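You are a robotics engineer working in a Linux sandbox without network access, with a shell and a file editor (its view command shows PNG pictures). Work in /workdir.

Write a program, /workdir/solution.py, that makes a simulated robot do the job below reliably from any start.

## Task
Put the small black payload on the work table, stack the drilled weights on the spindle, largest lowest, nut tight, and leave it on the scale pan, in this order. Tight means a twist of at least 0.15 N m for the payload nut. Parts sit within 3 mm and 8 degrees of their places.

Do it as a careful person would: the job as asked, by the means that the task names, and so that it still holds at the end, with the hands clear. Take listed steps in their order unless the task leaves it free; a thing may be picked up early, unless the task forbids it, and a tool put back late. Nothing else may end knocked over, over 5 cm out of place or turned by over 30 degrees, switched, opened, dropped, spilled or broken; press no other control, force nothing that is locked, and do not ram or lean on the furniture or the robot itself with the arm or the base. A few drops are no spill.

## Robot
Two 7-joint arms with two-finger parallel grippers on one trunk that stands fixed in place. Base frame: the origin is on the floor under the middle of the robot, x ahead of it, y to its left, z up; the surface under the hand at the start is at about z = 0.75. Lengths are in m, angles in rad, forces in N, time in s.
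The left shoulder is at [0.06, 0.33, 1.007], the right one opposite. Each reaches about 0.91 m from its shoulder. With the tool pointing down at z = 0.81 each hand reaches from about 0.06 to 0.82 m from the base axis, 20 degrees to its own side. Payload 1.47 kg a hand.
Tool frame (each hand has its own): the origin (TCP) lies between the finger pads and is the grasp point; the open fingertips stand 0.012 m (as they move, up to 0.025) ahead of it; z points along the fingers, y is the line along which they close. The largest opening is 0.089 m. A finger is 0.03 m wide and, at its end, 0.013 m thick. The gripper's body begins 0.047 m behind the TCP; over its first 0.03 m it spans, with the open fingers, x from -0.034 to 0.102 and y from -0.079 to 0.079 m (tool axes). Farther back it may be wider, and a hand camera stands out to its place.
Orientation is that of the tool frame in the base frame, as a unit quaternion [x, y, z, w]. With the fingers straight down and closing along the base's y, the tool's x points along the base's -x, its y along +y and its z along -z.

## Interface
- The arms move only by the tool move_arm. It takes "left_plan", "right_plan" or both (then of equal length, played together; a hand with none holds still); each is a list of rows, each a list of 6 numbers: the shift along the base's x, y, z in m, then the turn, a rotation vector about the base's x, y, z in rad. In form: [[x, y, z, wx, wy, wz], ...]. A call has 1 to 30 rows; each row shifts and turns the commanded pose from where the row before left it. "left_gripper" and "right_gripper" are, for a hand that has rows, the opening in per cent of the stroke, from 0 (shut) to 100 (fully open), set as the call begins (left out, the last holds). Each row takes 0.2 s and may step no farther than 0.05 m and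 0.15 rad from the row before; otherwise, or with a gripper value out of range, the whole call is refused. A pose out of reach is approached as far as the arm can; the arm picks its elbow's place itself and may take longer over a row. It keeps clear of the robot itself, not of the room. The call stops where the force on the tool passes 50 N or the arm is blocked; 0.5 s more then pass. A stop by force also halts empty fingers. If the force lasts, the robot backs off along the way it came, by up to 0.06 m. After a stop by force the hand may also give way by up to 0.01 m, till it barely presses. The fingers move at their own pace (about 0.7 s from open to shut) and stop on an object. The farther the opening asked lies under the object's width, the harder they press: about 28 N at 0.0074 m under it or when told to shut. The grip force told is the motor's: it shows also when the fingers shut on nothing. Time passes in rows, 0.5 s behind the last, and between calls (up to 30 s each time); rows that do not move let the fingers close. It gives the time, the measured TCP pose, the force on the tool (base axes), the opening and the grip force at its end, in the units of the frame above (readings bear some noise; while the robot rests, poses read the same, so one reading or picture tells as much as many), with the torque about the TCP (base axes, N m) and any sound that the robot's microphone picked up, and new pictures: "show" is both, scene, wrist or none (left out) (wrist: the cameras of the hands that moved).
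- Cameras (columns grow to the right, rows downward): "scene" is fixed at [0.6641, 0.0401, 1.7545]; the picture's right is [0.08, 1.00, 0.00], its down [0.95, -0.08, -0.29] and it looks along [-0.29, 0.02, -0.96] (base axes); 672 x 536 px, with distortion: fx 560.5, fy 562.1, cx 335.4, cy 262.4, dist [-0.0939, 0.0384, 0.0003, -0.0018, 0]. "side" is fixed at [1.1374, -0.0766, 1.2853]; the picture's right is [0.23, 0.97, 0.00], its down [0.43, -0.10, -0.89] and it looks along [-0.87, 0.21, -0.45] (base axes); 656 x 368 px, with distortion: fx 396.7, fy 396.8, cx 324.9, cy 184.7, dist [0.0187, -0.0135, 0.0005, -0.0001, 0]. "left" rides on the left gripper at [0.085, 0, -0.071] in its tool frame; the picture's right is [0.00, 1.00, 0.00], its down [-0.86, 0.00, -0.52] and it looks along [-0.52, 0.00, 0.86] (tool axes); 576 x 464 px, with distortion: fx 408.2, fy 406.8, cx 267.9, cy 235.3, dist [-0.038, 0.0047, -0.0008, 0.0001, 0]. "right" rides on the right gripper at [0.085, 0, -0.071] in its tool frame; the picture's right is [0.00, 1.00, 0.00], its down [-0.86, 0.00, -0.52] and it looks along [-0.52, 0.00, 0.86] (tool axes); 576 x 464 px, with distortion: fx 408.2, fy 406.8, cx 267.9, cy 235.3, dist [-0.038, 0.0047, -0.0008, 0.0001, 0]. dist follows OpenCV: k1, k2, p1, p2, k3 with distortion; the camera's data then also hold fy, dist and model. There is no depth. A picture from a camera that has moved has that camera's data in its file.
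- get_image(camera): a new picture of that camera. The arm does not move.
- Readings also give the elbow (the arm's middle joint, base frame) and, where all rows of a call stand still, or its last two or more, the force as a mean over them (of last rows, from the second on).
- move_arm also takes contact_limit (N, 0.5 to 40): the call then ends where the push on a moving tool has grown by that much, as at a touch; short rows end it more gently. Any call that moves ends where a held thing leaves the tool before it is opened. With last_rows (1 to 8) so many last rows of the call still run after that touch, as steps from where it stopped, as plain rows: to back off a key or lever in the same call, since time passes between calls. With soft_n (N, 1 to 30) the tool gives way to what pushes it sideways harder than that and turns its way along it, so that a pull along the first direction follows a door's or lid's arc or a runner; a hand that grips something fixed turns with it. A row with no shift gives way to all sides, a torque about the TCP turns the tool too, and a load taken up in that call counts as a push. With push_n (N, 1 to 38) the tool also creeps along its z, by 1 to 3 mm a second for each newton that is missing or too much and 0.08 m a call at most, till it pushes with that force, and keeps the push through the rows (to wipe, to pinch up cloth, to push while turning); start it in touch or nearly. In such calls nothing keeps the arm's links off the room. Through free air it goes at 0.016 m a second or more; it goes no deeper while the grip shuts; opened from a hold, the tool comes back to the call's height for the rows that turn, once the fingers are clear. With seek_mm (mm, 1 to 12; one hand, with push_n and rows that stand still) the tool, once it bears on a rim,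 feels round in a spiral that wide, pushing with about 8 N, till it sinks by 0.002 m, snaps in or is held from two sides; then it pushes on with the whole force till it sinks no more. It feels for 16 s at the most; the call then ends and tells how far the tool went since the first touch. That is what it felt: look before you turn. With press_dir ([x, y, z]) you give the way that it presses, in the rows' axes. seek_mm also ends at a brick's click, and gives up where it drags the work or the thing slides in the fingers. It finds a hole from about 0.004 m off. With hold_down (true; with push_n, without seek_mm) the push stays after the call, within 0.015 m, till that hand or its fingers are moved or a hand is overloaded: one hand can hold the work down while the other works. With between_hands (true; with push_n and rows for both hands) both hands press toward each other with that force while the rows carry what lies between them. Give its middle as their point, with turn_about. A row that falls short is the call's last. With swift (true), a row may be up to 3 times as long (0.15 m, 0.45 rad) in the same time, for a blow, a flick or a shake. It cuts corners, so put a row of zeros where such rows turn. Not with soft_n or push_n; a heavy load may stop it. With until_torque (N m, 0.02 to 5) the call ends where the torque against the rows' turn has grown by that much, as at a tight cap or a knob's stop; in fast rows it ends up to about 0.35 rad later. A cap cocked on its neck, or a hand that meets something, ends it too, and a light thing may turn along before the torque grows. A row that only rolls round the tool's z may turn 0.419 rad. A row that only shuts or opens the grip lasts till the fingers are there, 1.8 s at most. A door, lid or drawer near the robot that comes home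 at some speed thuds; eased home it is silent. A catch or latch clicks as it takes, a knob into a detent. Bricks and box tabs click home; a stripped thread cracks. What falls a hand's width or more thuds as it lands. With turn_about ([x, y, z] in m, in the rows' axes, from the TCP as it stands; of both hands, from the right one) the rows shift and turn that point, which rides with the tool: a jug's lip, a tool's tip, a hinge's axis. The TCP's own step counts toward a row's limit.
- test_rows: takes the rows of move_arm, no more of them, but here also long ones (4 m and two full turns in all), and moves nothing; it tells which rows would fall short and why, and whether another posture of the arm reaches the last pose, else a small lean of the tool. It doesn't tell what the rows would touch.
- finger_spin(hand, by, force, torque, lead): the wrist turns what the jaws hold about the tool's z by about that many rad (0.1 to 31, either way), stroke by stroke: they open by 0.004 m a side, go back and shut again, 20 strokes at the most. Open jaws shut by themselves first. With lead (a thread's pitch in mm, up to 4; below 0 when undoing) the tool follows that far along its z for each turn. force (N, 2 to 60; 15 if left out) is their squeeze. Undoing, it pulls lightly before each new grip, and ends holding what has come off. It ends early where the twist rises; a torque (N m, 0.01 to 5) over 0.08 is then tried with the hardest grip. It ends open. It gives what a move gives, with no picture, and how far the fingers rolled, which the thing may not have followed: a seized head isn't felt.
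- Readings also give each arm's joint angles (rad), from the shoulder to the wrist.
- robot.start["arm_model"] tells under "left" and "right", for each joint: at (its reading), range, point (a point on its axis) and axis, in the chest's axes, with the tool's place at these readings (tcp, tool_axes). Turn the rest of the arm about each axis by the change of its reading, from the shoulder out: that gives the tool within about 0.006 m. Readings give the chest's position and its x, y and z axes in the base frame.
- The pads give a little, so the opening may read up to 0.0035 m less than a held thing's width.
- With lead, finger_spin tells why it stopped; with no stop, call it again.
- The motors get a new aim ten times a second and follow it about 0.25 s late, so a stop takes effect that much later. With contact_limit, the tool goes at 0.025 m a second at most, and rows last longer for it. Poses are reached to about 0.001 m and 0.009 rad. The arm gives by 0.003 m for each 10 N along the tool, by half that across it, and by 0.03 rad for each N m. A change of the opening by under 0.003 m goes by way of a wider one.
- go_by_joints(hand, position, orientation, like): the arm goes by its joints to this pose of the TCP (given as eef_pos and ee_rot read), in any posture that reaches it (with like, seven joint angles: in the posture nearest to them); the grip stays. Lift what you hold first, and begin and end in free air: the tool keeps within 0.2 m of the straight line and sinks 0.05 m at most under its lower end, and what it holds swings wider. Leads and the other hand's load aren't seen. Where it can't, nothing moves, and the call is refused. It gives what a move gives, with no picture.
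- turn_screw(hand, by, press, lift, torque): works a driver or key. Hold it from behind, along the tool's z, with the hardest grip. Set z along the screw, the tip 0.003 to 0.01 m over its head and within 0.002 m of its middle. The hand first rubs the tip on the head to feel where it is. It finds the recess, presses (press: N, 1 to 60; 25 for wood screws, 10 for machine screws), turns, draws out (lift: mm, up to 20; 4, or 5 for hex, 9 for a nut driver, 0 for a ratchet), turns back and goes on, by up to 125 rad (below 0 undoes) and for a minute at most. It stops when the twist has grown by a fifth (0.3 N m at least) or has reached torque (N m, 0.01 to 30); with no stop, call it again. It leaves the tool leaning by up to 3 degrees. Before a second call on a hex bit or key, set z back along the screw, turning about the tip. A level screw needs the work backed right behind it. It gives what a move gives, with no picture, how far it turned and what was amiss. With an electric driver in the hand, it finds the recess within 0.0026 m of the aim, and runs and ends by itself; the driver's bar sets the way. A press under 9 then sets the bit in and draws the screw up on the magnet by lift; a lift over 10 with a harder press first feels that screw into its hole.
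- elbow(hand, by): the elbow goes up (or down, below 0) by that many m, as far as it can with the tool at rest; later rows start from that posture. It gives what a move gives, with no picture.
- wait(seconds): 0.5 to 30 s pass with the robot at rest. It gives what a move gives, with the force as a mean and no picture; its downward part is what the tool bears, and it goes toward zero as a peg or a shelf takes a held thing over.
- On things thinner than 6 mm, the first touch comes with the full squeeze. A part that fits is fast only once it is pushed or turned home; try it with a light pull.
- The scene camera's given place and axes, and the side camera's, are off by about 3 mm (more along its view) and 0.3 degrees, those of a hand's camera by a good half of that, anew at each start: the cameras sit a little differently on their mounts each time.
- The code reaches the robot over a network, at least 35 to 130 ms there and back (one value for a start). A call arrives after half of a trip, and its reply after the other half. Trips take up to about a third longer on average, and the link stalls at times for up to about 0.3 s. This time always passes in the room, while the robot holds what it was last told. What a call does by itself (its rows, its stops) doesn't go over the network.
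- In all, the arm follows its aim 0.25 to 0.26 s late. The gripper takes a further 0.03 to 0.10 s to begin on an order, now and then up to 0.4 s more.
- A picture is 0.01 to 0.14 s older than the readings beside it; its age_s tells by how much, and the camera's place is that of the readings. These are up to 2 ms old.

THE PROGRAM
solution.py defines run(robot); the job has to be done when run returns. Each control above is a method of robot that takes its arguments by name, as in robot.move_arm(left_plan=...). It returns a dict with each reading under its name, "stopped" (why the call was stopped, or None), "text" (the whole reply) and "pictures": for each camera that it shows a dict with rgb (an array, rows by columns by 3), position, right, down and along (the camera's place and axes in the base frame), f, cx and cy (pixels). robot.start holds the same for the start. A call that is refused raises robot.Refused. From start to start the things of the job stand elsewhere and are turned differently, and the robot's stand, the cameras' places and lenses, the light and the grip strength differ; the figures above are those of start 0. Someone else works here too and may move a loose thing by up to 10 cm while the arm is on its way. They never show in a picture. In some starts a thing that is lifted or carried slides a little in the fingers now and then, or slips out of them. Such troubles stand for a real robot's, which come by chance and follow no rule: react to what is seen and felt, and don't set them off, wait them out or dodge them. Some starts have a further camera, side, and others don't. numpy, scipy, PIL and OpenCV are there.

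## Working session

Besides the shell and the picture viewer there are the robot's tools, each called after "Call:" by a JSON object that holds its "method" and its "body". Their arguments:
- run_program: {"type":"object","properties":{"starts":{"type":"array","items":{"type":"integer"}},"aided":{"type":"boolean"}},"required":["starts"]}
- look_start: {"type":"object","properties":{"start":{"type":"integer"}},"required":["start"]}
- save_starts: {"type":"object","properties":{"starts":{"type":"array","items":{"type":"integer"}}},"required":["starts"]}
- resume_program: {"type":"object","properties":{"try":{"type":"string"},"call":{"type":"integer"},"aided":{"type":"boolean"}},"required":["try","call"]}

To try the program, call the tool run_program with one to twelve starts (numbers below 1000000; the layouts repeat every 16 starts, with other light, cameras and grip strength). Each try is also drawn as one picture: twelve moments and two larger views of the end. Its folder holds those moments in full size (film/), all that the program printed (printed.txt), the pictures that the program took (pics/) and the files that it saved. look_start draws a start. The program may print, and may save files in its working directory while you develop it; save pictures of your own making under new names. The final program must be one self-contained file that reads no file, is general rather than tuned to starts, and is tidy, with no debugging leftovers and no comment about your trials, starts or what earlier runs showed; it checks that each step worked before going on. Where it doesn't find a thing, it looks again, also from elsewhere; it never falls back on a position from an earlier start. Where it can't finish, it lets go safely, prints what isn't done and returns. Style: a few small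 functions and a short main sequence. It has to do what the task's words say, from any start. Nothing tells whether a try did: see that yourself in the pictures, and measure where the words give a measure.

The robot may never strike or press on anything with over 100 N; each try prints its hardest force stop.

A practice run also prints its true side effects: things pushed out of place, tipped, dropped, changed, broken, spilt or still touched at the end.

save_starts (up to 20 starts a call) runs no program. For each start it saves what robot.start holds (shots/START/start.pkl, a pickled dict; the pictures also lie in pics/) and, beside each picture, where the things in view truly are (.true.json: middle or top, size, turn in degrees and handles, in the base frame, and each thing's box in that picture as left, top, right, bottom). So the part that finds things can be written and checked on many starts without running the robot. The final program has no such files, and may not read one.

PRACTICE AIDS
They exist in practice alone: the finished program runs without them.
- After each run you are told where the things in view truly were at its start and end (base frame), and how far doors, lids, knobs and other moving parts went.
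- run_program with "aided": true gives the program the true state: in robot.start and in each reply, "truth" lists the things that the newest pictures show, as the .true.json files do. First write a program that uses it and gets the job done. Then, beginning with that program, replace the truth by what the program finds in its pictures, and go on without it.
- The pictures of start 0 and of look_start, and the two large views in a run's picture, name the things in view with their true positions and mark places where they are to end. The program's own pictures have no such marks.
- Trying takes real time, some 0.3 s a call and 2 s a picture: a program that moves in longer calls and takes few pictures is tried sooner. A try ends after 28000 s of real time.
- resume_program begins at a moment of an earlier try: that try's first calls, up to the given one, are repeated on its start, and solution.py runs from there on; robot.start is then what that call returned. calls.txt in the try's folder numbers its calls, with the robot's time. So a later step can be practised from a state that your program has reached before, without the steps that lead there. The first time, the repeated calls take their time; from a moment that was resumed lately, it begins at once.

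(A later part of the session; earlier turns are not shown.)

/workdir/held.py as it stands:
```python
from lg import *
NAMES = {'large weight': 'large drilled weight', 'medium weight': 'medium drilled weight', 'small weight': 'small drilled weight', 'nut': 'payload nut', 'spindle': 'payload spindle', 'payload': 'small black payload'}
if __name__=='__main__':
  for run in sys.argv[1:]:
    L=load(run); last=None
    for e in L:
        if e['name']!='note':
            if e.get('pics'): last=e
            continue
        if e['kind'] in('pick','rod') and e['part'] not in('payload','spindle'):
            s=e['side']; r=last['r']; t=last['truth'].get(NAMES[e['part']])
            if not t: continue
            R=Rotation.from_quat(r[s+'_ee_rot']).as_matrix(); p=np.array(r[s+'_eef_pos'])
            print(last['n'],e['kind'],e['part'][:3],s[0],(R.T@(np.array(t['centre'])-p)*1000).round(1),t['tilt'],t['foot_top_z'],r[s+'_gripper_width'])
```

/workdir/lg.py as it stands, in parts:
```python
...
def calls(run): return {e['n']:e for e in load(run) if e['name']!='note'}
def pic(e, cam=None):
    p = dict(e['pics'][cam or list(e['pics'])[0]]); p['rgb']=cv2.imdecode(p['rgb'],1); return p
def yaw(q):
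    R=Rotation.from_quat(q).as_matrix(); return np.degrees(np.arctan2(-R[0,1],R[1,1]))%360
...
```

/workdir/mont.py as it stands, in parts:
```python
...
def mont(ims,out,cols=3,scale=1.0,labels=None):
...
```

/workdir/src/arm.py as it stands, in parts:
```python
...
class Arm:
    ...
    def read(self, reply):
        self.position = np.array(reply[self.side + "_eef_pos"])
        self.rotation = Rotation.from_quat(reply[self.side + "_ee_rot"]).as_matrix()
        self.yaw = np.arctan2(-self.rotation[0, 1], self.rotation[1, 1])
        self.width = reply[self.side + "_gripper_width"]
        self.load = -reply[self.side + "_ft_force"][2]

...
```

```bash
cd /workdir; cat src/job.py
```

```text
def first(options, complaint):
    for option in options:
        return option
    raise Trouble(complaint)


class Bench:
    """The two arms, and what is known of the things on the table."""

    def __init__(self, robot):
        self.robot = robot
        self.right, self.left = self.arms = Arm(robot, "right"), Arm(robot, "left")
        self.table, self.pan_spot, self.places = None, None, {}

    def use(self, arm):
        for other in self.arms:
            if other is not arm:
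                other.park()
        arm.rise(HOVER)
        return arm

    def surveys(self):
        """More and more pictures of the table, from new places each time."""
        views = []
        for shift in ([0, 0, 0], [0.05, 0.04, -0.04], [0.02, -0.06, -0.05]):
            for arm in self.arms:
                for pose in (shifted(pose, shift) for pose in LOOKOUTS[arm.side]):
                    if arm.reaches(pose):
                        self.use(arm).travel(pose)
                        views.append(arm.look())
            views.append(View(self.robot.get_image(camera="scene")["pictures"]["scene"]))
            yield views

    def spot(self, views, part):
        """Find the part on the table or on the pan, and note its place."""
        def allowed(level, foot):
            taken = part is STACK and self.room(np.r_[foot[:2], level + 0.01], part) < 0
            return self.table.on_scale(foot) == (level == PAN) and not taken

        seen = find(views, part, TABLE, partial(allowed, TABLE)) or find(views, part, PAN, partial(allowed, PAN))
        if seen:
            self.places[part] = seen
        return seen

    def spot_again(self, view, part):
        self.places.pop(part, None)
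        return self.spot([view], part)

    def locate(self, part):
        if part in self.places or any(self.spot(views, part) for views in self.surveys()):
            return self.places[part]
        raise Trouble(f"the {part.name} is nowhere to be seen")

    def room(self, points, but=None):
        """How far, sideways, each point is from anything that stands as high as it."""
        things = [(top, distance[self.table.cell(points)]) for top, distance in self.table.levels]
        things += [(seen.foot[2] + max(part.height, part.top), apart(points, seen.foot) - 1.15 * part.radius)
                   for part, seen in self.places.items() if part is not but]
        return np.min([np.where(points[..., 2] < top + 0.005, gap, 1) for top, gap in things], 0)

    def free_room(self, feet, but=None):
        return np.minimum(self.room(feet, but), self.table.inside[self.table.cell(feet)])

    def ranked(self, options, part, but):
        """Of the (arm, pose, cost) options, those within reach, the roomiest and easiest first."""
        def merit(option):
            arm, pose, cost = option
            room = self.room(pose.position + hand_outline(arm.opening(part)) @ orientation(pose).T, but).min()
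            return min(room, 0.012) - cost - 0.002 * arm.parked + 0.001 * np.cos(pose.yaw - arm.yaw)

        options = sorted(options, key=merit, reverse=True)
        return ((arm, pose) for arm, pose, _ in options if arm.reaches(pose, hover_over(pose)))

    def grip_for(self, part, arms):
        seen = self.locate(part)
        options = [(arm, grip_pose(part, seen.foot + aside * unit(yaw), yaw, tilt),
                    max(0.025 * tilt, -0.04 * tilt) + 0.7 * abs(aside))
                   for arm in arms for tilt in TILTS for aside in (0, 0.006, -0.006)
                   for yaw in seen.yaw + np.radians(np.arange(0, 360, 60 if part.hexagon else 20))]
        return first(self.ranked(options, part, part), f"no way to grip the {part.name}")

    def drop_poses(self, arm, foot, but=None):
        """Poses that bring the held part's foot to that place."""
        poses = [Pose(foot, yaw, arm.held.tilt) for yaw in arm.yaw + np.radians(np.arange(0, 360, 20))]
        options = [(arm, shifted(pose, -orientation(pose) @ arm.held.offset), 0) for pose in poses]
        return (pose for _, pose in self.ranked(options, arm.held.part, but))

    def carry(self, arm, goal, level):
        """Take the held part, its foot at that level, round the taller things to a place over the goal."""
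        start, z = arm.position, level + arm.position[2] - arm.held_foot()[2]
        arm.rise(z)
        if apart(start, goal.position) > 0.08:
            vias = self.table.points[::4, ::4].reshape(-1, 3)
            share = np.linspace(0.2, 1, 12)[:, None, None]
            ways = np.concatenate([end + share * (vias - end) for end in (start, goal.position)])
            ways[..., 2] = level - 0.005
            room = np.minimum(self.room(ways), self.table.inside[self.table.cell(ways)] + 0.02)
            detour = np.hypot(apart(vias, start), apart(vias, goal.position))
            best = vias[np.argsort(0.1 * detour - np.minimum(room.min(0), 0.06))[:200]]
            poses = (Pose(np.r_[via[:2], z], yaw, goal.tilt) for via in best for yaw in (arm.yaw, goal.yaw))
            arm.travel(first((pose for pose in poses if arm.reaches(pose)), "no way to carry it"))
        arm.travel(at_height(goal, z))


def approach(bench, part, arms):
    """Bring an open hand over the part, looking again until the part stays where it was expected."""
    looked = None
    for _ in range(6):
        arm, pose = bench.grip_for(part, arms)
        if arm is looked and apart(pose.position, arm.position) < 0.012 and np.cos(pose.yaw - arm.yaw) > 0.98:
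            return arm, pose
        bench.use(arm).travel(hover_over(pose))
        arm.fingers(arm.opening(part))
        view = arm.look()
        looked = arm if bench.spot_again(view, part) else None
        for other in SEATS.keys() & bench.places.keys() - {part}:
            bench.spot([view], other)
    raise Trouble(f"the {part.name} is not where it was seen")


def lower_round(arm, part, pose):
    arm.move(np.r_[pose.position[:2], arm.aim[0][2]], orientation(pose))
    if arm.feel_to(pose.position):
        raise Trouble(f"the hand touched something on its way to the {part.name}")


def take_hold(bench, arm, part, tilt):
    """Shut the fingers on the part, and note how it sits in them."""
    foot = bench.places[part].foot
    if not arm.grips(part.grip_width):
        raise Trouble(f"the fingers missed the {part.name}")
    if part in SEATS:
        foot = fit_hole(arm.look(), part, foot, 0.004)
        if foot is None:
            raise Trouble(f"the {part.name} sits badly in the fingers")
    arm.held = Hold(part, arm.rotation.T @ (foot - arm.position), tilt)
    del bench.places[part]


def pick(bench, part, arms=None):
    arm, pose = approach(bench, part, arms or bench.arms)
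    lower_round(arm, part, pose)
    take_hold(bench, arm, part, pose.tilt)
    return arm


def sight_hold(arm, view):
    """The held part's foot in the tool's axes. A hole that has moved in the picture has mostly slid down."""
    part, foot = arm.held.part, arm.held_foot()
    seen = fit_hole(view, part, foot, 0.006)
    if seen is None:
        raise Trouble(f"the {part.name} has shifted in the fingers")
    ray = seen + part.top * UP - view.eye
    slope = apart(seen, view.eye) / -ray[2]
    sunk = max(0, apart(foot, view.eye) - apart(seen, view.eye)) * slope / (slope ** 2 + 0.05)
    return arm.rotation.T @ (seen - sunk * ray / ray[2] - arm.position)


def set_down(bench, arm, level):
    """Lower the held part until it stands, let go of it, and see that it stays."""
    part = arm.held.part
    touched = arm.feel_to(arm.aim[0] + (level - 0.006 - arm.held_foot()[2]) * UP, limit=6)
    foot = arm.held_foot()
    if not touched or foot[2] > level + 0.012:
        raise Trouble(f"the {part.name} found no place to stand")
    arm.fingers(arm.opening(part))
    arm.rise(max(HOVER, arm.position[2] + 0.09))
    seen = bench.spot_again(arm.look(), part)
    if not seen or apart(seen.foot, foot) > 0.02:
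        raise Trouble(f"the {part.name} does not stand where it was put")


def put_on_table(bench, arm, merit):
    """Put the held part on the place of the highest merit that the hand can get to."""
    part = arm.held.part
    feet = bench.table.points[::2, ::2].reshape(-1, 3)
    feet = feet[abs(apart(feet, arm.shoulder) - 0.5) < 0.18 + 0.2 * abs(arm.held.tilt)]
    feet = feet[np.argsort(0.03 * apart(feet, arm.position) - merit(feet))][:150]
    pose = first((pose for foot in feet for pose in bench.drop_poses(arm, foot)), f"no place for the {part.name}")
    bench.carry(arm, pose, max(arm.held_foot()[2] + 0.02, CLUTTER_TOP + 0.015))
    set_down(bench, arm, TABLE)


def working_room(bench, feet):
    """The least margin that the spindle would have there, for both arms and a hand that turns over it."""
    margins = [bench.free_room(feet, SPINDLE) - 0.045,
               bench.room(feet + (PAN - 0.01 - TABLE) * UP, PAYLOAD) - 0.06,
               bench.room(feet + (PAN + 0.03 - TABLE) * UP, PAYLOAD) - 0.105]
    return np.min(margins + [0.155 - abs(apart(feet, arm.shoulder) - 0.505) for arm in bench.arms], 0)


def work_spot(bench):
    """The spindle's own place if there is room enough round it, else a better one."""
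    foot = bench.locate(SPINDLE).foot
    feet = np.r_[[foot], bench.table.points.reshape(-1, 3)]
    merit = np.minimum(working_room(bench, feet), 0.02) - 0.03 * apart(feet, foot)
    return foot if merit[0] > min(-0.005, merit.max() - 0.008) else feet[merit.argmax()]


def calibrate(bench, arm):
    """Find how the hand's camera sits on its mount, from five views of the spindle's disc."""
    views, pixels, foot = [], [], bench.locate(SPINDLE).foot
    bench.use(arm).fingers(FULL_OPENING)
    for turn, ahead, z in ((-1, -0.03, 0.95), (-1, -0.04, 0.88), (-1, 0.06, 0.88), (1, 0.06, 0.88), (1, -0.04, 0.88)):
        yaw = arm.bearing(foot) + np.pi + turn
        arm.travel(at_height(Pose(foot - ahead * unit(yaw), yaw, 0), z))
        views.append(arm.look())
        seen = bench.spot_again(views[-1], SPINDLE)
        if not seen or apart(seen.foot, foot) > 0.012:
            raise Trouble("the spindle is not where it was seen")
        pixels.append(views[-1].project(seen.foot + SPINDLE.height * UP))

    def misfit(unknowns):
        middle = np.r_[unknowns[6:], TABLE + SPINDLE.height]
        shown = [view.correct(unknowns[:6]).project(middle) for view in views]
        return np.r_[np.ravel(np.subtract(shown, pixels)) / 0.25, unknowns[:3] / 0.002, unknowns[3:6] / 0.003]

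    best = least_squares(misfit, np.r_[np.zeros(6), foot[:2]], x_scale=0.002)
    if abs(best.fun).max() > 5:
        raise Trouble("the views of the spindle do not agree")
    arm.mount_error, arm.calibrated = best.x[:6], True
    bench.places[SPINDLE] = seen._replace(foot=np.r_[best.x[6:], TABLE])


def sight_rod(bench, arm, pose, base):
    """See the rod and the held part's hole in one picture. Gives the TCP's place with the part on the tip."""
    part, expected = arm.held.part, bench.places[base].foot
    height = ROD_TIP + 0.05 + arm.position[2] - arm.held_foot()[2]
    arm.move(np.r_[(expected + 0.03 * unit(pose.yaw))[:2], height], orientation(pose))
    view = arm.look()
    seen = bench.spot_again(view, base)
    if not seen or apart(seen.foot, expected) > 0.015:
        raise Trouble("the spindle is not where it was seen")
    rod = seen.foot if base is SPINDLE else fit_rod(view, seen.foot, SEATS[part])
    return np.r_[rod[:2], ROD_TIP] - orientation(pose) @ sight_hold(arm, view)


def enters(arm, on_tip, depth):
    """Lower the held part over the rod's tip. Tells whether it went down that far."""
    arm.move(on_tip + 0.018 * UP)
    arm.feel_to(on_tip - 0.008 * UP, limit=3, step=0.002)
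    if on_tip[2] - 0.0024 < arm.position[2]:
        return False
    if depth > 0.012:
        arm.feel_to(on_tip - (depth + 0.003) * UP)
    return depth < 0.012 or arm.position[2] < on_tip[2] - 0.012


def look_around(bench):
    bench.right.park()
    for views in bench.surveys():
        payload = find(views, PAYLOAD, PAN)
        found = {part: find(views, part) for part in (SPINDLE, *SEATS)}
        if payload and all(found.values()):
            break
    if not payload:
        raise Trouble("the payload is nowhere to be seen")
    bench.places = {part: seen for part, seen in found.items() if seen}
    bench.table = Table(views + [View(bench.robot.start["pictures"]["scene"])], payload.foot, bench.places)
    bench.places[PAYLOAD], bench.pan_spot = payload, payload.foot
    bench.left.wall = max(bench.left.wall, bench.table.left_edge) + 0.005


def clear_pan(bench):
    if bench.table.on_scale(bench.locate(PAYLOAD).foot):
        spot = work_spot(bench)
        put_on_table(bench, pick(bench, PAYLOAD),
                     lambda feet: np.minimum(bench.free_room(feet), apart(feet, spot) - 0.04).clip(max=0.08))


def ready_spindle(bench):
    spot = work_spot(bench)
    if apart(spot, bench.places[SPINDLE].foot) > 0:
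        put_on_table(bench, pick(bench, SPINDLE), lambda feet: -apart(feet, spot))
    for arm in sorted(bench.arms, key=lambda arm: arm.parked):
        if not arm.calibrated:
            calibrate(bench, arm)


def slip_on(bench, part):
    """Pick the part up and let it down the rod."""
    base = SPINDLE if part is LARGE else STACK
    if base is SPINDLE:
        ready_spindle(bench)
    seat = np.r_[bench.locate(base).foot[:2], SEATS[part]]
    arm = pick(bench, part)
    pose = first(bench.drop_poses(arm, seat, base), "no way to reach the spindle")
    bench.carry(arm, pose, ROD_TIP + 0.03)
    for nudge in NUDGES @ unit(pose.yaw + np.array([0, np.pi / 2])):
        if enters(arm, sight_rod(bench, arm, pose, base) + nudge, ROD_TIP - SEATS[part]):
            arm.fingers(arm.opening(part))
            arm.rise(HOVER)
            bench.places[STACK] = bench.places.pop(base)
            return
        arm.rise(arm.position[2] + 0.025)
    raise Trouble(f"the {part.name} would not go on the rod")


def reach_nut(bench):
    """Put the left hand's open fingers round the nut of the stack, the wrist wound back."""
    arm = bench.left
    for _ in range(4):
        foot = bench.locate(STACK).foot
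        pose = grip_pose(STACK, foot, arm.bearing(foot) + WOUND, 0)
        bench.use(arm).travel(hover_over(pose))
        arm.fingers(arm.opening(STACK))
        seen = bench.spot_again(arm.look(), STACK)
        if seen and np.linalg.norm(seen.foot - foot) < 0.01:
            pose = shifted(pose, seen.foot - foot)
            lower_round(arm, STACK, pose)
            return pose
    raise Trouble("the stack is not where it was seen")


def turn_nut(bench):
    """Run the nut down, pressing the spindle to the table so that it stays behind, and lift the stack by it."""
    arm, pose = bench.left, reach_nut(bench)
    for _ in range(STROKES):
        if not arm.grips(NUT.grip_width):
            raise Trouble("the fingers missed the nut")
        arm.spin(-STROKE, push_n=10)
        arm.fingers(arm.opening(STACK))
        arm.travel(pose)
    lift_stack(bench)


def lift_stack(bench):
    arm = bench.left
    if not arm.held:
        if arm.position[2] > bench.locate(STACK).foot[2] + 0.1:
            reach_nut(bench)
        take_hold(bench, arm, STACK, 0)
        arm.held = arm.held._replace(offset=arm.held.offset * [0, 0, 1])
        arm.rise(arm.position[2] + 0.02)
        if arm.load < 2.5:
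            arm.held = Hold(NUT, arm.held.offset - 0.06 * UP, 0)
            raise Trouble("the nut has not caught the thread")


def twist(arm):
    """Turn the nut till the twist between the two hands is ample or falls again. Gives the most that it was."""
    torques, most, wound = [0], 0, WOUND
    while wound > WOUND - STROKE and most < AMPLY_TIGHT and not (most > TIGHT_ENOUGH and torques[-1] < most - 0.04):
        step = 0.05 if max(torques[-3:]) > 0.06 else 0.2
        reply, wound = arm.spin(-step), wound - step
        torques.append((reply["left_wrist_torque"][2] - reply["right_wrist_torque"][2]) / 2)
        most = max(most, np.mean(torques[-2:]))
    return most


def tighten(bench):
    """Hold the lifted stack's disc with the right hand, and turn the nut against it with the left."""
    left, right = bench.left, bench.right
    lift_stack(bench)
    bench.carry(left, Pose(MEETING, left.bearing(MEETING) + WOUND, 0), MEETING[2])
    hold, pose = left.held, Pose(left.aim[0], left.yaw, 0)
    left.look()
    grip = Pose(left.held_foot() + [0, -0.008, SPINDLE.height - 0.018], -np.pi / 2, np.pi / 2)
    right.travel(shifted(grip, [0, -0.1, 0.08]))
    right.fingers(0.066)
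    right.move(grip.position + [0, -0.07, 0])
    try:
        if right.feel_to(grip.position) or not right.grips(2 * SPINDLE.radius):
            raise Trouble("the right hand missed the disc")
        for _ in range(4):
            most = twist(left)
            if most > TIGHT_ENOUGH:
                return print(f"The nut is tight: {most:.2f} N m.")
            left.fingers(left.opening(STACK))
            left.travel(pose)
            left.fingers(0)
            left.held = hold
        raise Trouble("the nut does not get tight")
    finally:
        right.fingers(0.066)
        right.move(grip.position + [0, -0.07, 0])
        right.move(grip.position + [0, -0.1, 0.08])
        right.park()


def leave_on_pan(bench):
    arm = bench.left
    lift_stack(bench)
    bench.carry(arm, first(bench.drop_poses(arm, bench.pan_spot), "no way to reach the pan"), PAN + 0.06)
    set_down(bench, arm, PAN)


def free_hands(bench):
    """Put down what a hand holds, and take the hands up from the table."""
    for arm in bench.arms:
        if arm.held:
            put_on_table(bench, arm, lambda feet: bench.free_room(feet).clip(max=0.06))
        elif not arm.parked:
            arm.fingers(arm.width + 0.009)
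            arm.rise(HOVER)


def succeeds(bench, name, step):
    try:
        step(bench)
        return True
    except Trouble as trouble:
        print(f"Could not {name}: {trouble}.")
        return False


def achieves(bench, name, step):
    """Try a step up to five times, with free hands after each failure."""
    for _ in range(5):
        if succeeds(bench, name, step):
            return True
        any(succeeds(bench, "free the hands", free_hands) for _ in range(3))
    return False


def run(robot):
    bench = Bench(robot)
    steps = [("look over the table", look_around), ("put the payload on the table", clear_pan),
             *((f"put the {part.name} on the spindle", partial(slip_on, part=part)) for part in SEATS),
             ("run the nut down", turn_nut), ("tighten the nut", tighten), ("leave the stack on the pan", leave_on_pan)]
    while steps and achieves(bench, *steps[0]):
        steps.pop(0)
    succeeds(bench, "take the hands away", lambda bench: [arm.park() for arm in bench.arms])
    print("Not done: " + "; ".join(name for name, _ in steps) + "." if steps else "Done.")
```

```bash
cd /workdir; cat lg.py; cat holes.py; cat drops.py; cat mont.py; ls runs; ls runs/016* | head -50
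```

```text
import pickle, numpy as np, cv2, sys
np.set_printoptions(suppress=True, linewidth=200, precision=4)
from scipy.spatial.transform import Rotation
def load(run):
    L = pickle.load(open(f'runs/{run}/log.pkl','rb'))
    return L
def calls(run): return {e['n']:e for e in load(run) if e['name']!='note'}
def pic(e, cam=None):
    p = dict(e['pics'][cam or list(e['pics'])[0]]); p['rgb']=cv2.imdecode(p['rgb'],1); return p
def yaw(q):
    R=Rotation.from_quat(q).as_matrix(); return np.degrees(np.arctan2(-R[0,1],R[1,1]))%360
def line(e, sides=('left','right')):
    r=e['r']; kw={k:v for k,v in e['kw'].items() if 'plan' not in k and k not in('like','orientation','position')}
    pl=[(k[0],len(v),np.sum(v,0).round(4).tolist()) for k,v in e['kw'].items() if 'plan' in k]
    s=f"{e['n']} t{r.get('time',0):.1f} {e['name'][:4]} {pl if pl else ''} {kw if kw else ''}"
    for a in sides:
        if a+'_eef_pos' in r: s+=f" |{a[0]} {r[a+'_eef_pos']} y{yaw(r[a+'_ee_rot']):.1f} F{r[a+'_ft_force']} T{r[a+'_wrist_torque']} w{r[a+'_gripper_width']} g{r[a+'_grip_force']}"
    return s.replace(', ',',')+(' STOP' if r.get('stopped') else '')
if __name__=='__main__':
    C=calls(sys.argv[1]); a,b=int(sys.argv[2]),int(sys.argv[3]); sides={'l':('left',),'r':('right',),'b':('left','right')}[sys.argv[4]]
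    for n in range(a,b+1):
        if n in C: print(line(C[n],sides))
from lg import *
from held import NAMES
from mont import mont
import clean as S
PARTS={p.name:p for p in (S.LARGE,S.MEDIUM,S.SMALL,S.NUT)}
def crop(v,rgb,pt,curves,half=40,k=4):
    u,w=v.project(pt); u0,w0=int(u)-half,int(w)-half
    im=cv2.getRectSubPix(rgb,(2*half,2*half),(u0+half-.5,w0+half-.5))
    im=(255*(im/255.)**0.55).astype('uint8')
    im=cv2.resize(im,None,fx=k,fy=k,interpolation=cv2.INTER_CUBIC)
    for c,col in curves:
        for a,b in zip(*v.project(c)): cv2.circle(im,(int((a-u0+.5)*k),int((b-w0+.5)*k)),1,col,-1)
    return im[...,::-1].copy()
def notes(run,kinds=('pick','rod')):
    last=None
    for e in load(run):
        if e['name']!='note':
            if e.get('pics'): last=e
        elif e['kind'] in kinds and e['part'] in PARTS: yield e,last
if __name__=='__main__':
    ims=[];lab=[]
    for run in sys.argv[1:]:
      for e,last in notes(run):
        p=pic(last); v=S.View(p,e['mount']); part=PARTS[e['part']]
        ring=S.ring(S.HOLE_RADIUS,part.height-part.recess,e['foot'],0)[0]
        ims.append(crop(v,p['rgb'],ring.mean(0),[(ring[::2],(0,255,0))],30,3)); lab.append(f"{last['n']} {e['kind']}")
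    mont(ims,'viz/a.png',8,1,lab)
from lg import *
from held import NAMES
for run in sys.argv[1:]:
    L=load(run); C={e['n']:e for e in L if e['name']!='note'}; part=None
    for e in L:
        if e['name']=='note':
            if e['kind']=='pick': part=e['part']; side=e['side']; n0=e['n']; z0=C[n0]['r'][side+'_eef_pos'][2]; t0=C[n0]['r']['time']; p0=C[n0]['r'][side+'_eef_pos']; tilt=e.get('tilt',0)
            continue
        r=e['r']
        if part and ('left the tool' in str(r.get('stopped')) or (e['n']>n0 and side+'_gripper_width' in r and r[side+'_gripper_width']<.002)):
            later=[(m,C[m]['truth'][NAMES[part]]) for m in C if m>e['n'] and C[m]['truth'] and NAMES[part] in C[m]['truth']]
            t=later[0][1] if later else None
            print(run,e['n'],part,side[0],'tilt',round(np.degrees(tilt)),e['name'],'dt',round(r['time']-t0,1),'picked',np.round(p0,3),'prev',np.round(C[e['n']-1]['r'][side+'_eef_pos'],3),'at',np.round(r[side+'_eef_pos'],3),'->',t and (t['centre'],t['tilt']),[k for k in r if 'sound' in k or 'heard' in k or 'micro' in k], bool(r['stopped']))
            part=None
        elif part and any(k.endswith('_gripper') and k.startswith(side) and v>0 for k,v in e['kw'].items()) and e['n']>n0: part=None
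import sys,cv2,numpy as np
def mont(ims,out,cols=3,scale=1.0,labels=None):
    ims=[cv2.imread(i) if isinstance(i,str) else i for i in ims]
    h=max(i.shape[0] for i in ims); w=max(i.shape[1] for i in ims)
    rows=(len(ims)+cols-1)//cols
    M=np.zeros((rows*h,cols*w,3),np.uint8)
    for k,i in enumerate(ims):
        i=i.copy()
        if labels: cv2.putText(i,str(labels[k]),(4,16),0,0.5,(0,255,0),1)
        M[k//cols*h:k//cols*h+i.shape[0],k%cols*w:k%cols*w+i.shape[1]]=i
    if scale!=1: M=cv2.resize(M,None,fx=scale,fy=scale,interpolation=cv2.INTER_AREA if scale<1 else cv2.INTER_CUBIC)
    cv2.imwrite(out,M)
if __name__=='__main__':
    mont(sys.argv[4:],sys.argv[1],int(sys.argv[2]),float(sys.argv[3]),[f.split('/')[-1] for f in sys.argv[4:]])
002_start0
003_start0
004_start0
005_start0
006_start0
007_start0
008_start0
009_start0
010_start0
011_start0
012_start1
012_start13
012_start3
012_start5
012_start8
012_start9
013_start1
014_start10
014_start12
014_start2
014_start4
014_start6
014_start7
015_start0
015_start2
016_start1
016_start10
016_start11
016_start2
016_start3
016_start4
016_start5
016_start6
016_start7
016_start8
runs/016_start1:
calls.txt
film
film.png
log.pkl
pics
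printed.txt
solution.py
trace.txt

runs/016_start10:
calls.txt
film
film.png
log.pkl
pics
printed.txt
solution.py
trace.txt

runs/016_start11:
calls.txt
film
film.png
log.pkl
pics
printed.txt
solution.py
trace.txt

runs/016_start2:
calls.txt
film
film.png
log.pkl
pics
printed.txt
solution.py
trace.txt

runs/016_start3:
calls.txt
film
film.png
log.pkl
pics
printed.txt
solution.py
trace.txt
```

```bash
cd /workdir; cat runs/016_start4/trace.txt; echo ------; cat runs/016_start1/trace.txt; cat runs/016_start1/printed.txt; echo; grep -h "  !" runs/016_*/trace.txt | cut -c1-200 | sed 's/^  ! [0-9]* //' | sort | uniq -c | sort -rn | head -30
```

```text
12 t23 look_around ({spi: ([0.281,-0.001],0.99),lar: ([0.54,0.015],0.97),med: ([0.242,0.084],0.84),sma: ([0.464,-0.002],0.98),nut: ([0.643,0.034],0.96),pay: ([0.479,0.241],0.71)},edge,(0.504))
15 t43 approach (pay,l,([0.478,0.238,0.883]),yaw,182,tilt,0,room,32.2,([0.5,0.5],0.0,0))
18 t53 take_hold (pay,[-0.0,-0.1,25.9],([0.5,0.5],0.0,0))
25 t67 put_on_table [0.624 0.236 0.939]
25 t67 clear_pan 
36 t83 calibrate (left,[1.3,-0.3,-0.4,-0.8,-4.6,-1.9],([-0.1,0.4],))
47 t101 calibrate TROUBLE the spindle is not where it was seen
47 t101 slip_on TROUBLE the spindle is not where it was seen
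49 t104 free_hands 
71 t136 calibrate (right,[0.1,1.7,6.0,-0.4,1.2,-1.9],([0.2,0.5],))
75 t144 approach (lar,r,([0.538,0.013,0.776]),yaw,116,tilt,0,room,17.8,([0.2,-0.4],0.0,0))
79 t156 take_hold (lar,[0.1,0.3,24.9],([0.1,-0.1],0.0,0))
84 t163 sight_rod (([0.0,0.1],),hex,[0.0,0.0],slid,[0.0,0.0,0.0],([-0.1,-0.3],0.6,0))
87 t171 enters (True,[0.1,-0.6,-60.4],61.0)
89 t174 slip_on 
92 t181 approach (med,r,([0.237,0.087,0.781]),yaw,330,tilt,-16,room,12.0,([0.0,0.2],0.0,0))
96 t193 take_hold (med,[2.5,0.1,31.8],([0.2,-0.0],0.0,0))
101 t199 sight_rod (([-0.6,1.0],),hex,[-1.4,0.8],slid,[0.0,-0.1,0.0],([-0.1,0.5],-0.4,0))
104 t206 enters (True,[0.5,0.5,-39.4],40.0)
106 t208 slip_on 
109 t216 approach (sma,r,([ 0.463,-0.004, 0.778]),yaw,66,tilt,0,room,36.0,([-0.6,0.3],0.0,0))
112 t226 take_hold TROUBLE the fingers missed the small weight
112 t226 slip_on TROUBLE the fingers missed the small weight
114 t229 free_hands 
120 t236 approach (sma,r,([0.51 ,0.019,0.778]),yaw,68,tilt,0,room,8.0,([-0.3,0.5],0.0,0))
124 t247 take_hold (sma,[0.5,0.4,28.5],([-0.3,-0.3],0.0,0))
129 t253 sight_rod (([-0.1,-0.1],),hex,[-0.5,-0.1],slid,[-0.0,-0.2,0.0],([-0.1,0.2],0.0,0))
132 t259 enters (True,[0.3,0.2,-22.9],23.0)
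134 t262 slip_on 
137 t268 approach (nut,r,([0.643,0.037,0.778]),yaw,60,tilt,0,room,50.6,([-0.0,1.1],0.0,0))
141 t278 take_hold (nut,[0.4,0.2,27.5],([0.2,-0.2],0.0,1))
146 t287 sight_rod (([0.1,-0.2],),hex,[-0.6,-0.5],slid,[0.0,-0.1,0.5],([0.2,0.7],-0.2,1))
148 t292 enters (True,[-0.8,0.5,-4.2],10.0)
150 t294 slip_on 
156 t311 reach_nut ([1.1,-0.2],0.0,0)
189 t419 take_hold (sta,[0.4,-0.7,88.1],([1.1,-0.2],0.0,0))
190 t420 turn_nut 
207 t445 twist 0.262
211 t453 tighten 
217 t463 leave_on_pan 
cpu 40
------
12 t21 look_around ({spi: ([0.416,0.109],0.92),lar: ([0.417,-0.034],0.83),med: ([0.511,-0.04],0.85),sma: ([0.725,-0.134],0.8),nut: ([0.61,-0.088],0.93),pay: ([0.663,0.181],0.8)},edge,(0.448))
15 t41 approach (pay,l,([0.664,0.181,0.883]),yaw,192,tilt,0,room,35.8,([1.6,-0.7],0.0,0))
18 t51 take_hold (pay,[-0.2,0.2,25.9],([1.6,-0.7],0.0,0))
25 t67 put_on_table [0.433 0.365 0.94 ]
25 t67 clear_pan 
28 t73 approach (spi,l,([0.414,0.11 ,0.82 ]),yaw,80,tilt,0,room,17.0,([-0.6,-0.7],0.0,0))
31 t85 take_hold TROUBLE the fingers missed the spindle
31 t85 slip_on TROUBLE the fingers missed the spindle
33 t88 free_hands 
39 t100 approach (spi,l,([0.463,0.078,0.82 ]),yaw,20,tilt,0,room,12.0,([-0.9,0.5],0.0,0))
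42 t112 take_hold (spi,[0.3,0.3,69.5],([-0.9,0.5],0.0,0))
48 t121 put_on_table [0.408 0.06  0.94 ]
59 t138 calibrate (left,[-1.0,0.4,2.7,-0.8,1.0,0.5],([-0.1,0.3],))
72 t157 calibrate (right,[-0.2,-2.1,0.0,-0.3,-1.0,3.8],([-0.1,0.3],))
76 t165 approach (lar,r,([ 0.419,-0.033, 0.776]),yaw,83,tilt,0,room,25.6,([-0.6,0.1],0.0,0))
80 t178 take_hold (lar,[-0.1,-0.1,25.2],([0.0,0.3],0.0,0))
85 t183 sight_rod (([-0.3,0.4],),hex,[0.0,0.0],slid,[-0.0,0.0,-0.0],([0.3,0.8],0.3,0))
88 t191 enters (True,[0.0,0.1,-60.7],61.0)
90 t194 slip_on 
93 t199 approach (med,r,([ 0.509,-0.041, 0.779]),yaw,54,tilt,-8,room,12.6,([-0.5,-0.4],0.0,0))
97 t211 take_hold (med,[1.3,-0.3,29.0],([-0.4,-0.6],0.0,0))
102 t217 sight_rod (([0.0,-0.2],),hex,[0.2,-0.5],slid,[-0.3,-0.0,0.0],([-0.2,-0.5],-0.3,0))
105 t224 enters (True,[0.5,0.5,-39.6],40.0)
107 t227 slip_on 
110 t236 approach (sma,r,([ 0.725,-0.133, 0.778]),yaw,356,tilt,0,room,17.9,([-0.1,-0.4],0.0,0))
114 t247 take_hold (sma,[-0.3,-0.2,28.3],([-0.1,-0.1],0.0,0))
119 t255 sight_rod (([-0.5,0.4],),hex,[-0.6,-0.2],slid,[-0.0,-0.1,0.0],([-0.0,-0.1],0.2,0))
122 t262 enters (True,[0.4,0.5,-22.4],23.0)
124 t265 slip_on 
127 t273 approach (nut,r,([ 0.613,-0.087, 0.778]),yaw,100,tilt,0,room,12.0,([-0.5,0.2],0.0,0))
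131 t284 take_hold (nut,[0.6,-0.3,27.7],([-0.3,0.1],0.0,0))
136 t292 sight_rod (([0.1,-0.3],),hex,[0.3,-0.8],slid,[0.0,-0.0,0.1],([0.1,0.3],-0.4,0))
138 t297 enters (True,[-0.4,0.4,-3.9],10.0)
140 t300 slip_on 
146 t315 reach_nut ([0.5,-0.3],0.0,0)
179 t421 take_hold (sta,[0.3,-0.2,88.5],([0.5,-0.3],0.0,0))
180 t422 turn_nut 
193 t441 twist 0.265
197 t449 tighten 
203 t460 leave_on_pan TROUBLE the stack does not stand where it was put
204 t461 free_hands 
215 t478 reach_nut TROUBLE a place is out of the left arms reach
215 t478 leave_on_pan TROUBLE a place is out of the left arms reach
216 t481 free_hands 
216 t481 reach_nut TROUBLE a place is out of the left arms reach
216 t481 leave_on_pan TROUBLE a place is out of the left arms reach
217 t482 free_hands 
217 t482 reach_nut TROUBLE a place is out of the left arms reach
217 t482 leave_on_pan TROUBLE a place is out of the left arms reach
218 t483 free_hands 
218 t483 reach_nut TROUBLE a place is out of the left arms reach
218 t483 leave_on_pan TROUBLE a place is out of the left arms reach
219 t484 free_hands 
cpu 54
Could not put the large weight on the spindle: the fingers missed the spindle.
The nut is tight: 0.27 N m.
Could not leave the stack on the pan: the stack does not stand where it was put.
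Could not leave the stack on the pan: a place is out of the left arm's reach.
Could not leave the stack on the pan: a place is out of the left arm's reach.
Could not leave the stack on the pan: a place is out of the left arm's reach.
Could not leave the stack on the pan: a place is out of the left arm's reach.
Not done: leave the stack on the pan.

      3 move_arm stopped in row 4 (right hand): the held thing left the tool; the commanded pose is now the measured one []
      1 go_by_joints stopped (left hand): the held thing left the tool; the commanded pose is now the measured one [(heard,thud)]
```

```bash
cd /workdir; for r in runs/016_*; do echo $r; grep -E "enters|sight_rod" $r/trace.txt | awk '{$1="";$2=""; print}' | cut -c1-130; done
```

```text
runs/016_start1
  sight_rod (([-0.3,0.4],),hex,[0.0,0.0],slid,[-0.0,0.0,-0.0],([0.3,0.8],0.3,0))
  enters (True,[0.0,0.1,-60.7],61.0)
  sight_rod (([0.0,-0.2],),hex,[0.2,-0.5],slid,[-0.3,-0.0,0.0],([-0.2,-0.5],-0.3,0))
  enters (True,[0.5,0.5,-39.6],40.0)
  sight_rod (([-0.5,0.4],),hex,[-0.6,-0.2],slid,[-0.0,-0.1,0.0],([-0.0,-0.1],0.2,0))
  enters (True,[0.4,0.5,-22.4],23.0)
  sight_rod (([0.1,-0.3],),hex,[0.3,-0.8],slid,[0.0,-0.0,0.1],([0.1,0.3],-0.4,0))
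  enters (True,[-0.4,0.4,-3.9],10.0)
runs/016_start10
  sight_rod (([-0.3,-0.2],),hex,[0.0,0.0],slid,[0.2,-0.1,1.0],([-0.4,0.1],2.2,3))
  enters (True,[-0.5,0.3,-59.2],61.0)
runs/016_start11
  sight_rod (([-0.4,-0.3],),hex,[0.0,0.0],slid,[-0.1,-0.1,-0.0],([-0.4,-0.3],-0.1,0))
  enters (True,[-0.3,0.3,-60.6],61.0)
  sight_rod (([-0.2,-0.4],),hex,[-0.1,-0.3],slid,[0.0,-0.1,0.0],([-0.2,-1.3],-0.0,0))
  enters (True,[1.3,-0.4,-39.8],40.0)
  sight_rod (([0.3,-0.0],),hex,[0.4,0.2],slid,[-0.6,0.2,0.0],([0.1,-0.6],-0.2,0))
  enters (True,[0.3,-0.4,-22.5],23.0)
  sight_rod (([-0.6,0.1],),hex,[0.0,0.0],slid,[0.0,0.0,0.0],([-0.0,0.5],-0.1,1))
  enters (True,[-0.0,-0.4,-3.6],10.0)
runs/016_start2
  sight_rod (([-0.6,0.6],),hex,[0.0,0.0],slid,[0.0,-0.0,0.0],([0.2,-0.1],0.6,0))
  enters (True,[-0.1,-0.2,-60.5],61.0)
  sight_rod (([-0.5,0.2],),hex,[0.7,0.0],slid,[-0.0,-0.1,-0.0],([-0.2,0.4],0.2,0))
  enters (True,[-0.0,-0.5,-39.2],40.0)
  sight_rod (([0.3,0.3],),hex,[1.0,0.4],slid,[-3.2,-1.2,-1.4],([-3.1,-0.0],0.3,0))
  enters (False,[0.2,0.9,0.1],23.0)
  sight_rod (([0.1,0.3],),hex,[0.9,0.3],slid,[-0.8,0.5,-0.4],([-0.5,-0.8],-0.1,0))
  enters (True,[-0.1,-0.5,-23.1],23.0)
  sight_rod (([0.4,0.0],),hex,[1.1,0.0],slid,[0.0,-0.1,0.1],([-0.6,-0.3],-0.3,1))
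  enters (False,[-0.1,0.3,-1.4],10.0)
  sight_rod (([0.6,0.3],),hex,[1.2,0.2],slid,[0.0,-0.1,0.1],([-0.6,-0.8],-0.2,1))
  enters (False,[0.6,-0.5,-0.5],10.0)
  sight_rod (([-0.1,0.2],),hex,[1.2,0.1],slid,[0.0,-0.1,0.1],([-1.1,-0.5],0.3,1))
  enters (True,[-0.3,0.1,-3.7],10.0)
runs/016_start3
  sight_rod (([0.2,-0.3],),hex,[0.0,0.0],slid,[0.1,0.1,0.8],([0.4,-1.1],1.8,2))
  enters (True,[-0.2,-1.0,-59.7],61.0)
  sight_rod (([0.3,-1.1],),hex,[-0.4,0.2],slid,[-0.0,0.0,-0.0],([0.6,-1.3],-0.2,0))
  enters (True,[0.9,0.1,-37.8],40.0)
  sight_rod (([0.3,-0.5],),hex,[0.1,0.4],slid,[0.0,-0.4,0.2],([-0.0,-0.6],0.9,3))
  enters (True,[-0.1,-0.1,-22.4],23.0)
  sight_rod (([0.3,-1.2],),hex,[-0.4,-0.1],slid,[0.0,-0.2,0.6],([-0.4,0.5],-0.6,1))
  enters (True,[-0.2,-0.0,-4.5],10.0)
runs/016_start4
  sight_rod (([0.0,0.1],),hex,[0.0,0.0],slid,[0.0,0.0,0.0],([-0.1,-0.3],0.6,0))
  enters (True,[0.1,-0.6,-60.4],61.0)
  sight_rod (([-0.6,1.0],),hex,[-1.4,0.8],slid,[0.0,-0.1,0.0],([-0.1,0.5],-0.4,0))
  enters (True,[0.5,0.5,-39.4],40.0)
  sight_rod (([-0.1,-0.1],),hex,[-0.5,-0.1],slid,[-0.0,-0.2,0.0],([-0.1,0.2],0.0,0))
  enters (True,[0.3,0.2,-22.9],23.0)
  sight_rod (([0.1,-0.2],),hex,[-0.6,-0.5],slid,[0.0,-0.1,0.5],([0.2,0.7],-0.2,1))
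  enters (True,[-0.8,0.5,-4.2],10.0)
runs/016_start5
  sight_rod (([0.1,0.4],),hex,[0.0,0.0],slid,[-0.0,0.0,-0.0],([-0.2,0.8],0.5,0))
  enters (True,[0.0,-0.2,-60.6],61.0)
  sight_rod (([-0.4,-0.9],),hex,[-0.2,-0.6],slid,[0.0,-0.1,0.0],([-0.6,-0.5],-0.5,0))
  enters (True,[0.5,0.6,-39.6],40.0)
  sight_rod (([-0.1,-0.6],),hex,[-0.0,-0.6],slid,[-0.1,0.2,-0.0],([-0.4,0.4],0.2,0))
  enters (True,[-0.1,-0.2,-22.3],23.0)
  sight_rod (([0.3,-0.7],),hex,[0.4,-0.3],slid,[0.0,0.0,0.2],([-0.7,0.5],0.1,0))
  enters (False,[0.9,-0.2,-0.2],10.0)
  sight_rod (([0.0,-0.6],),hex,[0.3,-0.3],slid,[0.0,0.1,0.6],([-1.1,1.1],-0.0,0))
  enters (False,[-0.3,-0.7,-1.6],10.0)
  sight_rod (([0.2,-0.8],),hex,[0.2,-0.3],slid,[0.0,0.1,0.6],([-0.3,0.8],-0.7,0))
  enters (True,[-0.2,0.6,-4.4],10.0)
runs/016_start6
  sight_rod (([0.0,0.2],),hex,[0.0,0.0],slid,[0.1,-0.1,1.7],([-0.4,1.5],2.0,4))
  enters (True,[0.6,0.9,-59.2],61.0)
  sight_rod (([-0.0,-1.0],),hex,[-0.5,-1.5],slid,[0.0,0.1,0.5],([0.7,-1.3],2.9,6))
  enters (True,[0.8,-0.7,-38.0],40.0)
  sight_rod (([0.3,0.1],),hex,[-0.4,-1.4],slid,[-0.0,-0.1,-0.0],([0.4,0.9],0.2,0))
  enters (True,[-0.2,0.4,-22.7],23.0)
  sight_rod (([0.1,-0.3],),hex,[-0.3,-1.6],slid,[0.1,0.1,1.3],([-0.1,0.5],0.2,0))
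  enters (False,[0.1,-0.2,-1.0],10.0)
  sight_rod (([0.1,-0.2],),hex,[-0.3,-1.5],slid,[0.1,0.1,1.4],([0.7,-0.0],-0.3,1))
  enters (True,[1.2,0.1,-3.5],10.0)
runs/016_start7
  sight_rod (([0.2,0.4],),hex,[0.0,0.0],slid,[-0.1,0.1,-0.0],([0.0,0.1],0.2,0))
  enters (True,[-0.7,-0.2,-60.7],61.0)
  sight_rod (([0.1,-0.1],),hex,[0.2,-0.4],slid,[0.0,-0.1,0.1],([-0.0,-0.6],0.1,0))
  enters (True,[-0.3,0.3,-39.5],40.0)
  sight_rod (([0.7,0.3],),hex,[1.4,-0.2],slid,[0.0,0.1,0.1],([-1.2,-0.6],-0.4,0))
  enters (True,[0.6,-0.3,-22.7],23.0)
  sight_rod (([-0.2,-0.4],),hex,[-0.0,-0.9],slid,[-0.0,0.0,0.0],([-0.3,0.6],-0.2,0))
  enters (True,[0.4,0.9,-3.5],10.0)
runs/016_start8
  sight_rod (([0.1,-0.1],),hex,[0.0,0.0],slid,[0.0,-0.0,0.3],([0.6,0.6],-0.0,0))
  enters (True,[-0.2,-0.1,-60.6],61.0)
  sight_rod (([-0.4,-0.3],),hex,[0.0,-0.3],slid,[-0.1,0.0,-0.0],([-0.5,0.2],0.0,0))
  enters (True,[0.1,-0.5,-39.6],40.0)
  sight_rod (([0.6,-0.4],),hex,[0.9,-0.3],slid,[-0.1,-0.0,0.0],([0.5,0.2],0.2,0))
  enters (True,[0.2,0.6,-22.4],23.0)
  sight_rod (([0.8,-0.5],),hex,[1.1,-0.3],slid,[0.0,-0.0,0.1],([-0.2,-0.2],0.2,0))
  enters (True,[-0.5,0.2,-3.5],10.0)
```

```bash
cd /workdir; cat > /tmp/a.py <<'E'
import sys; sys.path.insert(0,'/workdir')
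from lg import *
from mont import mont
import re
ims=[];lab=[]
for s in (1,3,7,8,11,4):
    run=f'016_start{s}'
    t=open(f'runs/{run}/trace.txt').read()
    n=int(re.search(r'(\d+) t\d+ leave_on_pan',t).group(1))
    C=calls(run)
    print(s,n,C[n]['r']['left_eef_pos'],yaw(C[n]['r']['left_ee_rot']))
    ims.append(pic(C[n])['rgb'][...,::-1]); lab.append(f'{s} {n}')
mont(ims,'viz/a.png',3,0.8,lab)
E
python3 /tmp/a.py
```

```text
1 203 [0.6622, 0.1804, 1.0349] 271.9448474782573
3 237 [0.5103, 0.2678, 1.0348] 257.98201196016583
7 185 [0.541, 0.1755, 1.0353] 269.02753292217875
8 191 [0.6576, 0.1821, 1.0348] 271.9448474782573
11 244 [0.4933, 0.2246, 1.0338] 269.10925739259716
4 217 [0.4792, 0.2419, 1.0345] 263.3526585639608
```

View /workdir/viz/a.png

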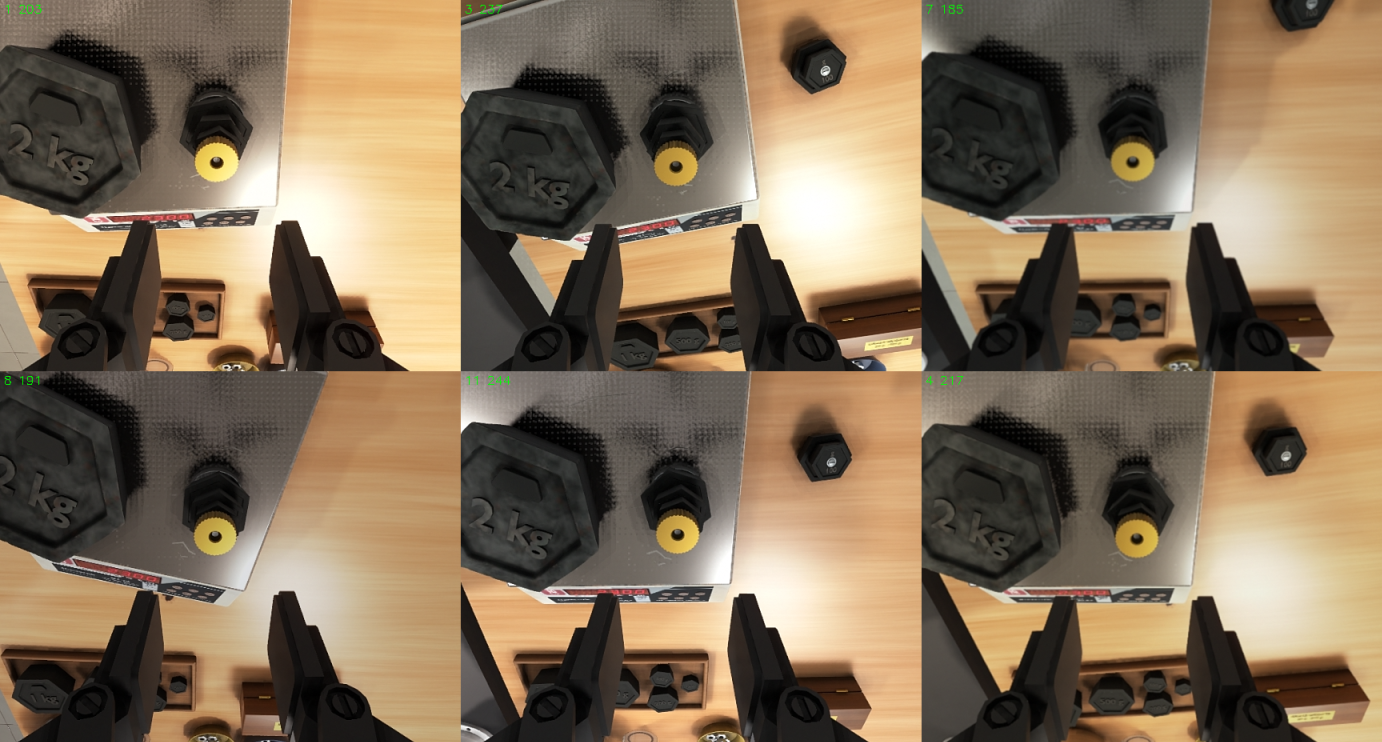

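```bash
cd /workdir; python3 drops.py $(ls runs | grep -E "^01[3-6]") 2>&1 | cut -c1-260; for r in $(ls runs | grep -E "^01[3-6]"); do echo $r $(grep -c take_hold runs/$r/trace.txt) $(tail -1 runs/$r/printed.txt | cut -c1-60); done
```

```text
Traceback (most recent call last):
  File "/workdir/drops.py", line 4, in <module>
    L=load(run); C={e['n']:e for e in L if e['name']!='note'}; part=None
  File "/workdir/lg.py", line 5, in load
    L = pickle.load(open(f'runs/{run}/log.pkl','rb'))
                    ~~~~^^^^^^^^^^^^^^^^^^^^^^^^^^^^
FileNotFoundError: [Errno 2] No such file or directory: 'runs/013_start1/log.pkl'
013_start1 joints 27.0 [0.4005 0.1 1.0004] [0.859, -0.225, -0.243, 2
014_start10 med grip [ 1. -0.3 17.9 0. 33.8] 27.7 None
014_start12 sma grip [-0.3 0. 20.6 0. 27.3] 24.2 None
014_start2 3 21.4 [-0.5 -0.4 -1.2 0. 0. ] None
014_start4 sma grip [-1.3 -0.1 19.9 0. 27.2] 27.9 None
014_start6 sma grip [-2.1 0.1 21.2 0. 27.2] 22.4 None
014_start7 lar grip [-1.3 0. 14.7 0. 46. ] 27.7 None
015_start0 0 0.14 0.15 0.1 0.07 0.07 0.07 0.11 0.15 0.12 0.13 0.09]
015_start2 0 0.12 0.15 0.13 0.08 0.06 0.12 0.16 0.15 0.16 0.15 0.1 ]
016_start1 8 Not done: leave the stack on the pan.
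016_start10 4 Not done: put the medium weight on the spindle; put the smal
016_start11 9 Not done: leave the stack on the pan.
016_start2 7 Not done: run the nut down; tighten the nut; leave the stack
016_start3 8 Not done: leave the stack on the pan.
016_start4 7 Done.
016_start5 6 Not done: run the nut down; tighten the nut; leave the stack
016_start6 7 Done.
016_start7 7 Not done: leave the stack on the pan.
016_start8 8 Not done: leave the stack on the pan.grep: runs/013_start1/trace.txt: No such file or directory
grep: runs/014_start10/trace.txt: No such file or directory
grep: runs/014_start12/trace.txt: No such file or directory
grep: runs/014_start2/trace.txt: No such file or directory
grep: runs/014_start4/trace.txt: No such file or directory
grep: runs/014_start6/trace.txt: No such file or directory
grep: runs/014_start7/trace.txt: No such file or directory
```

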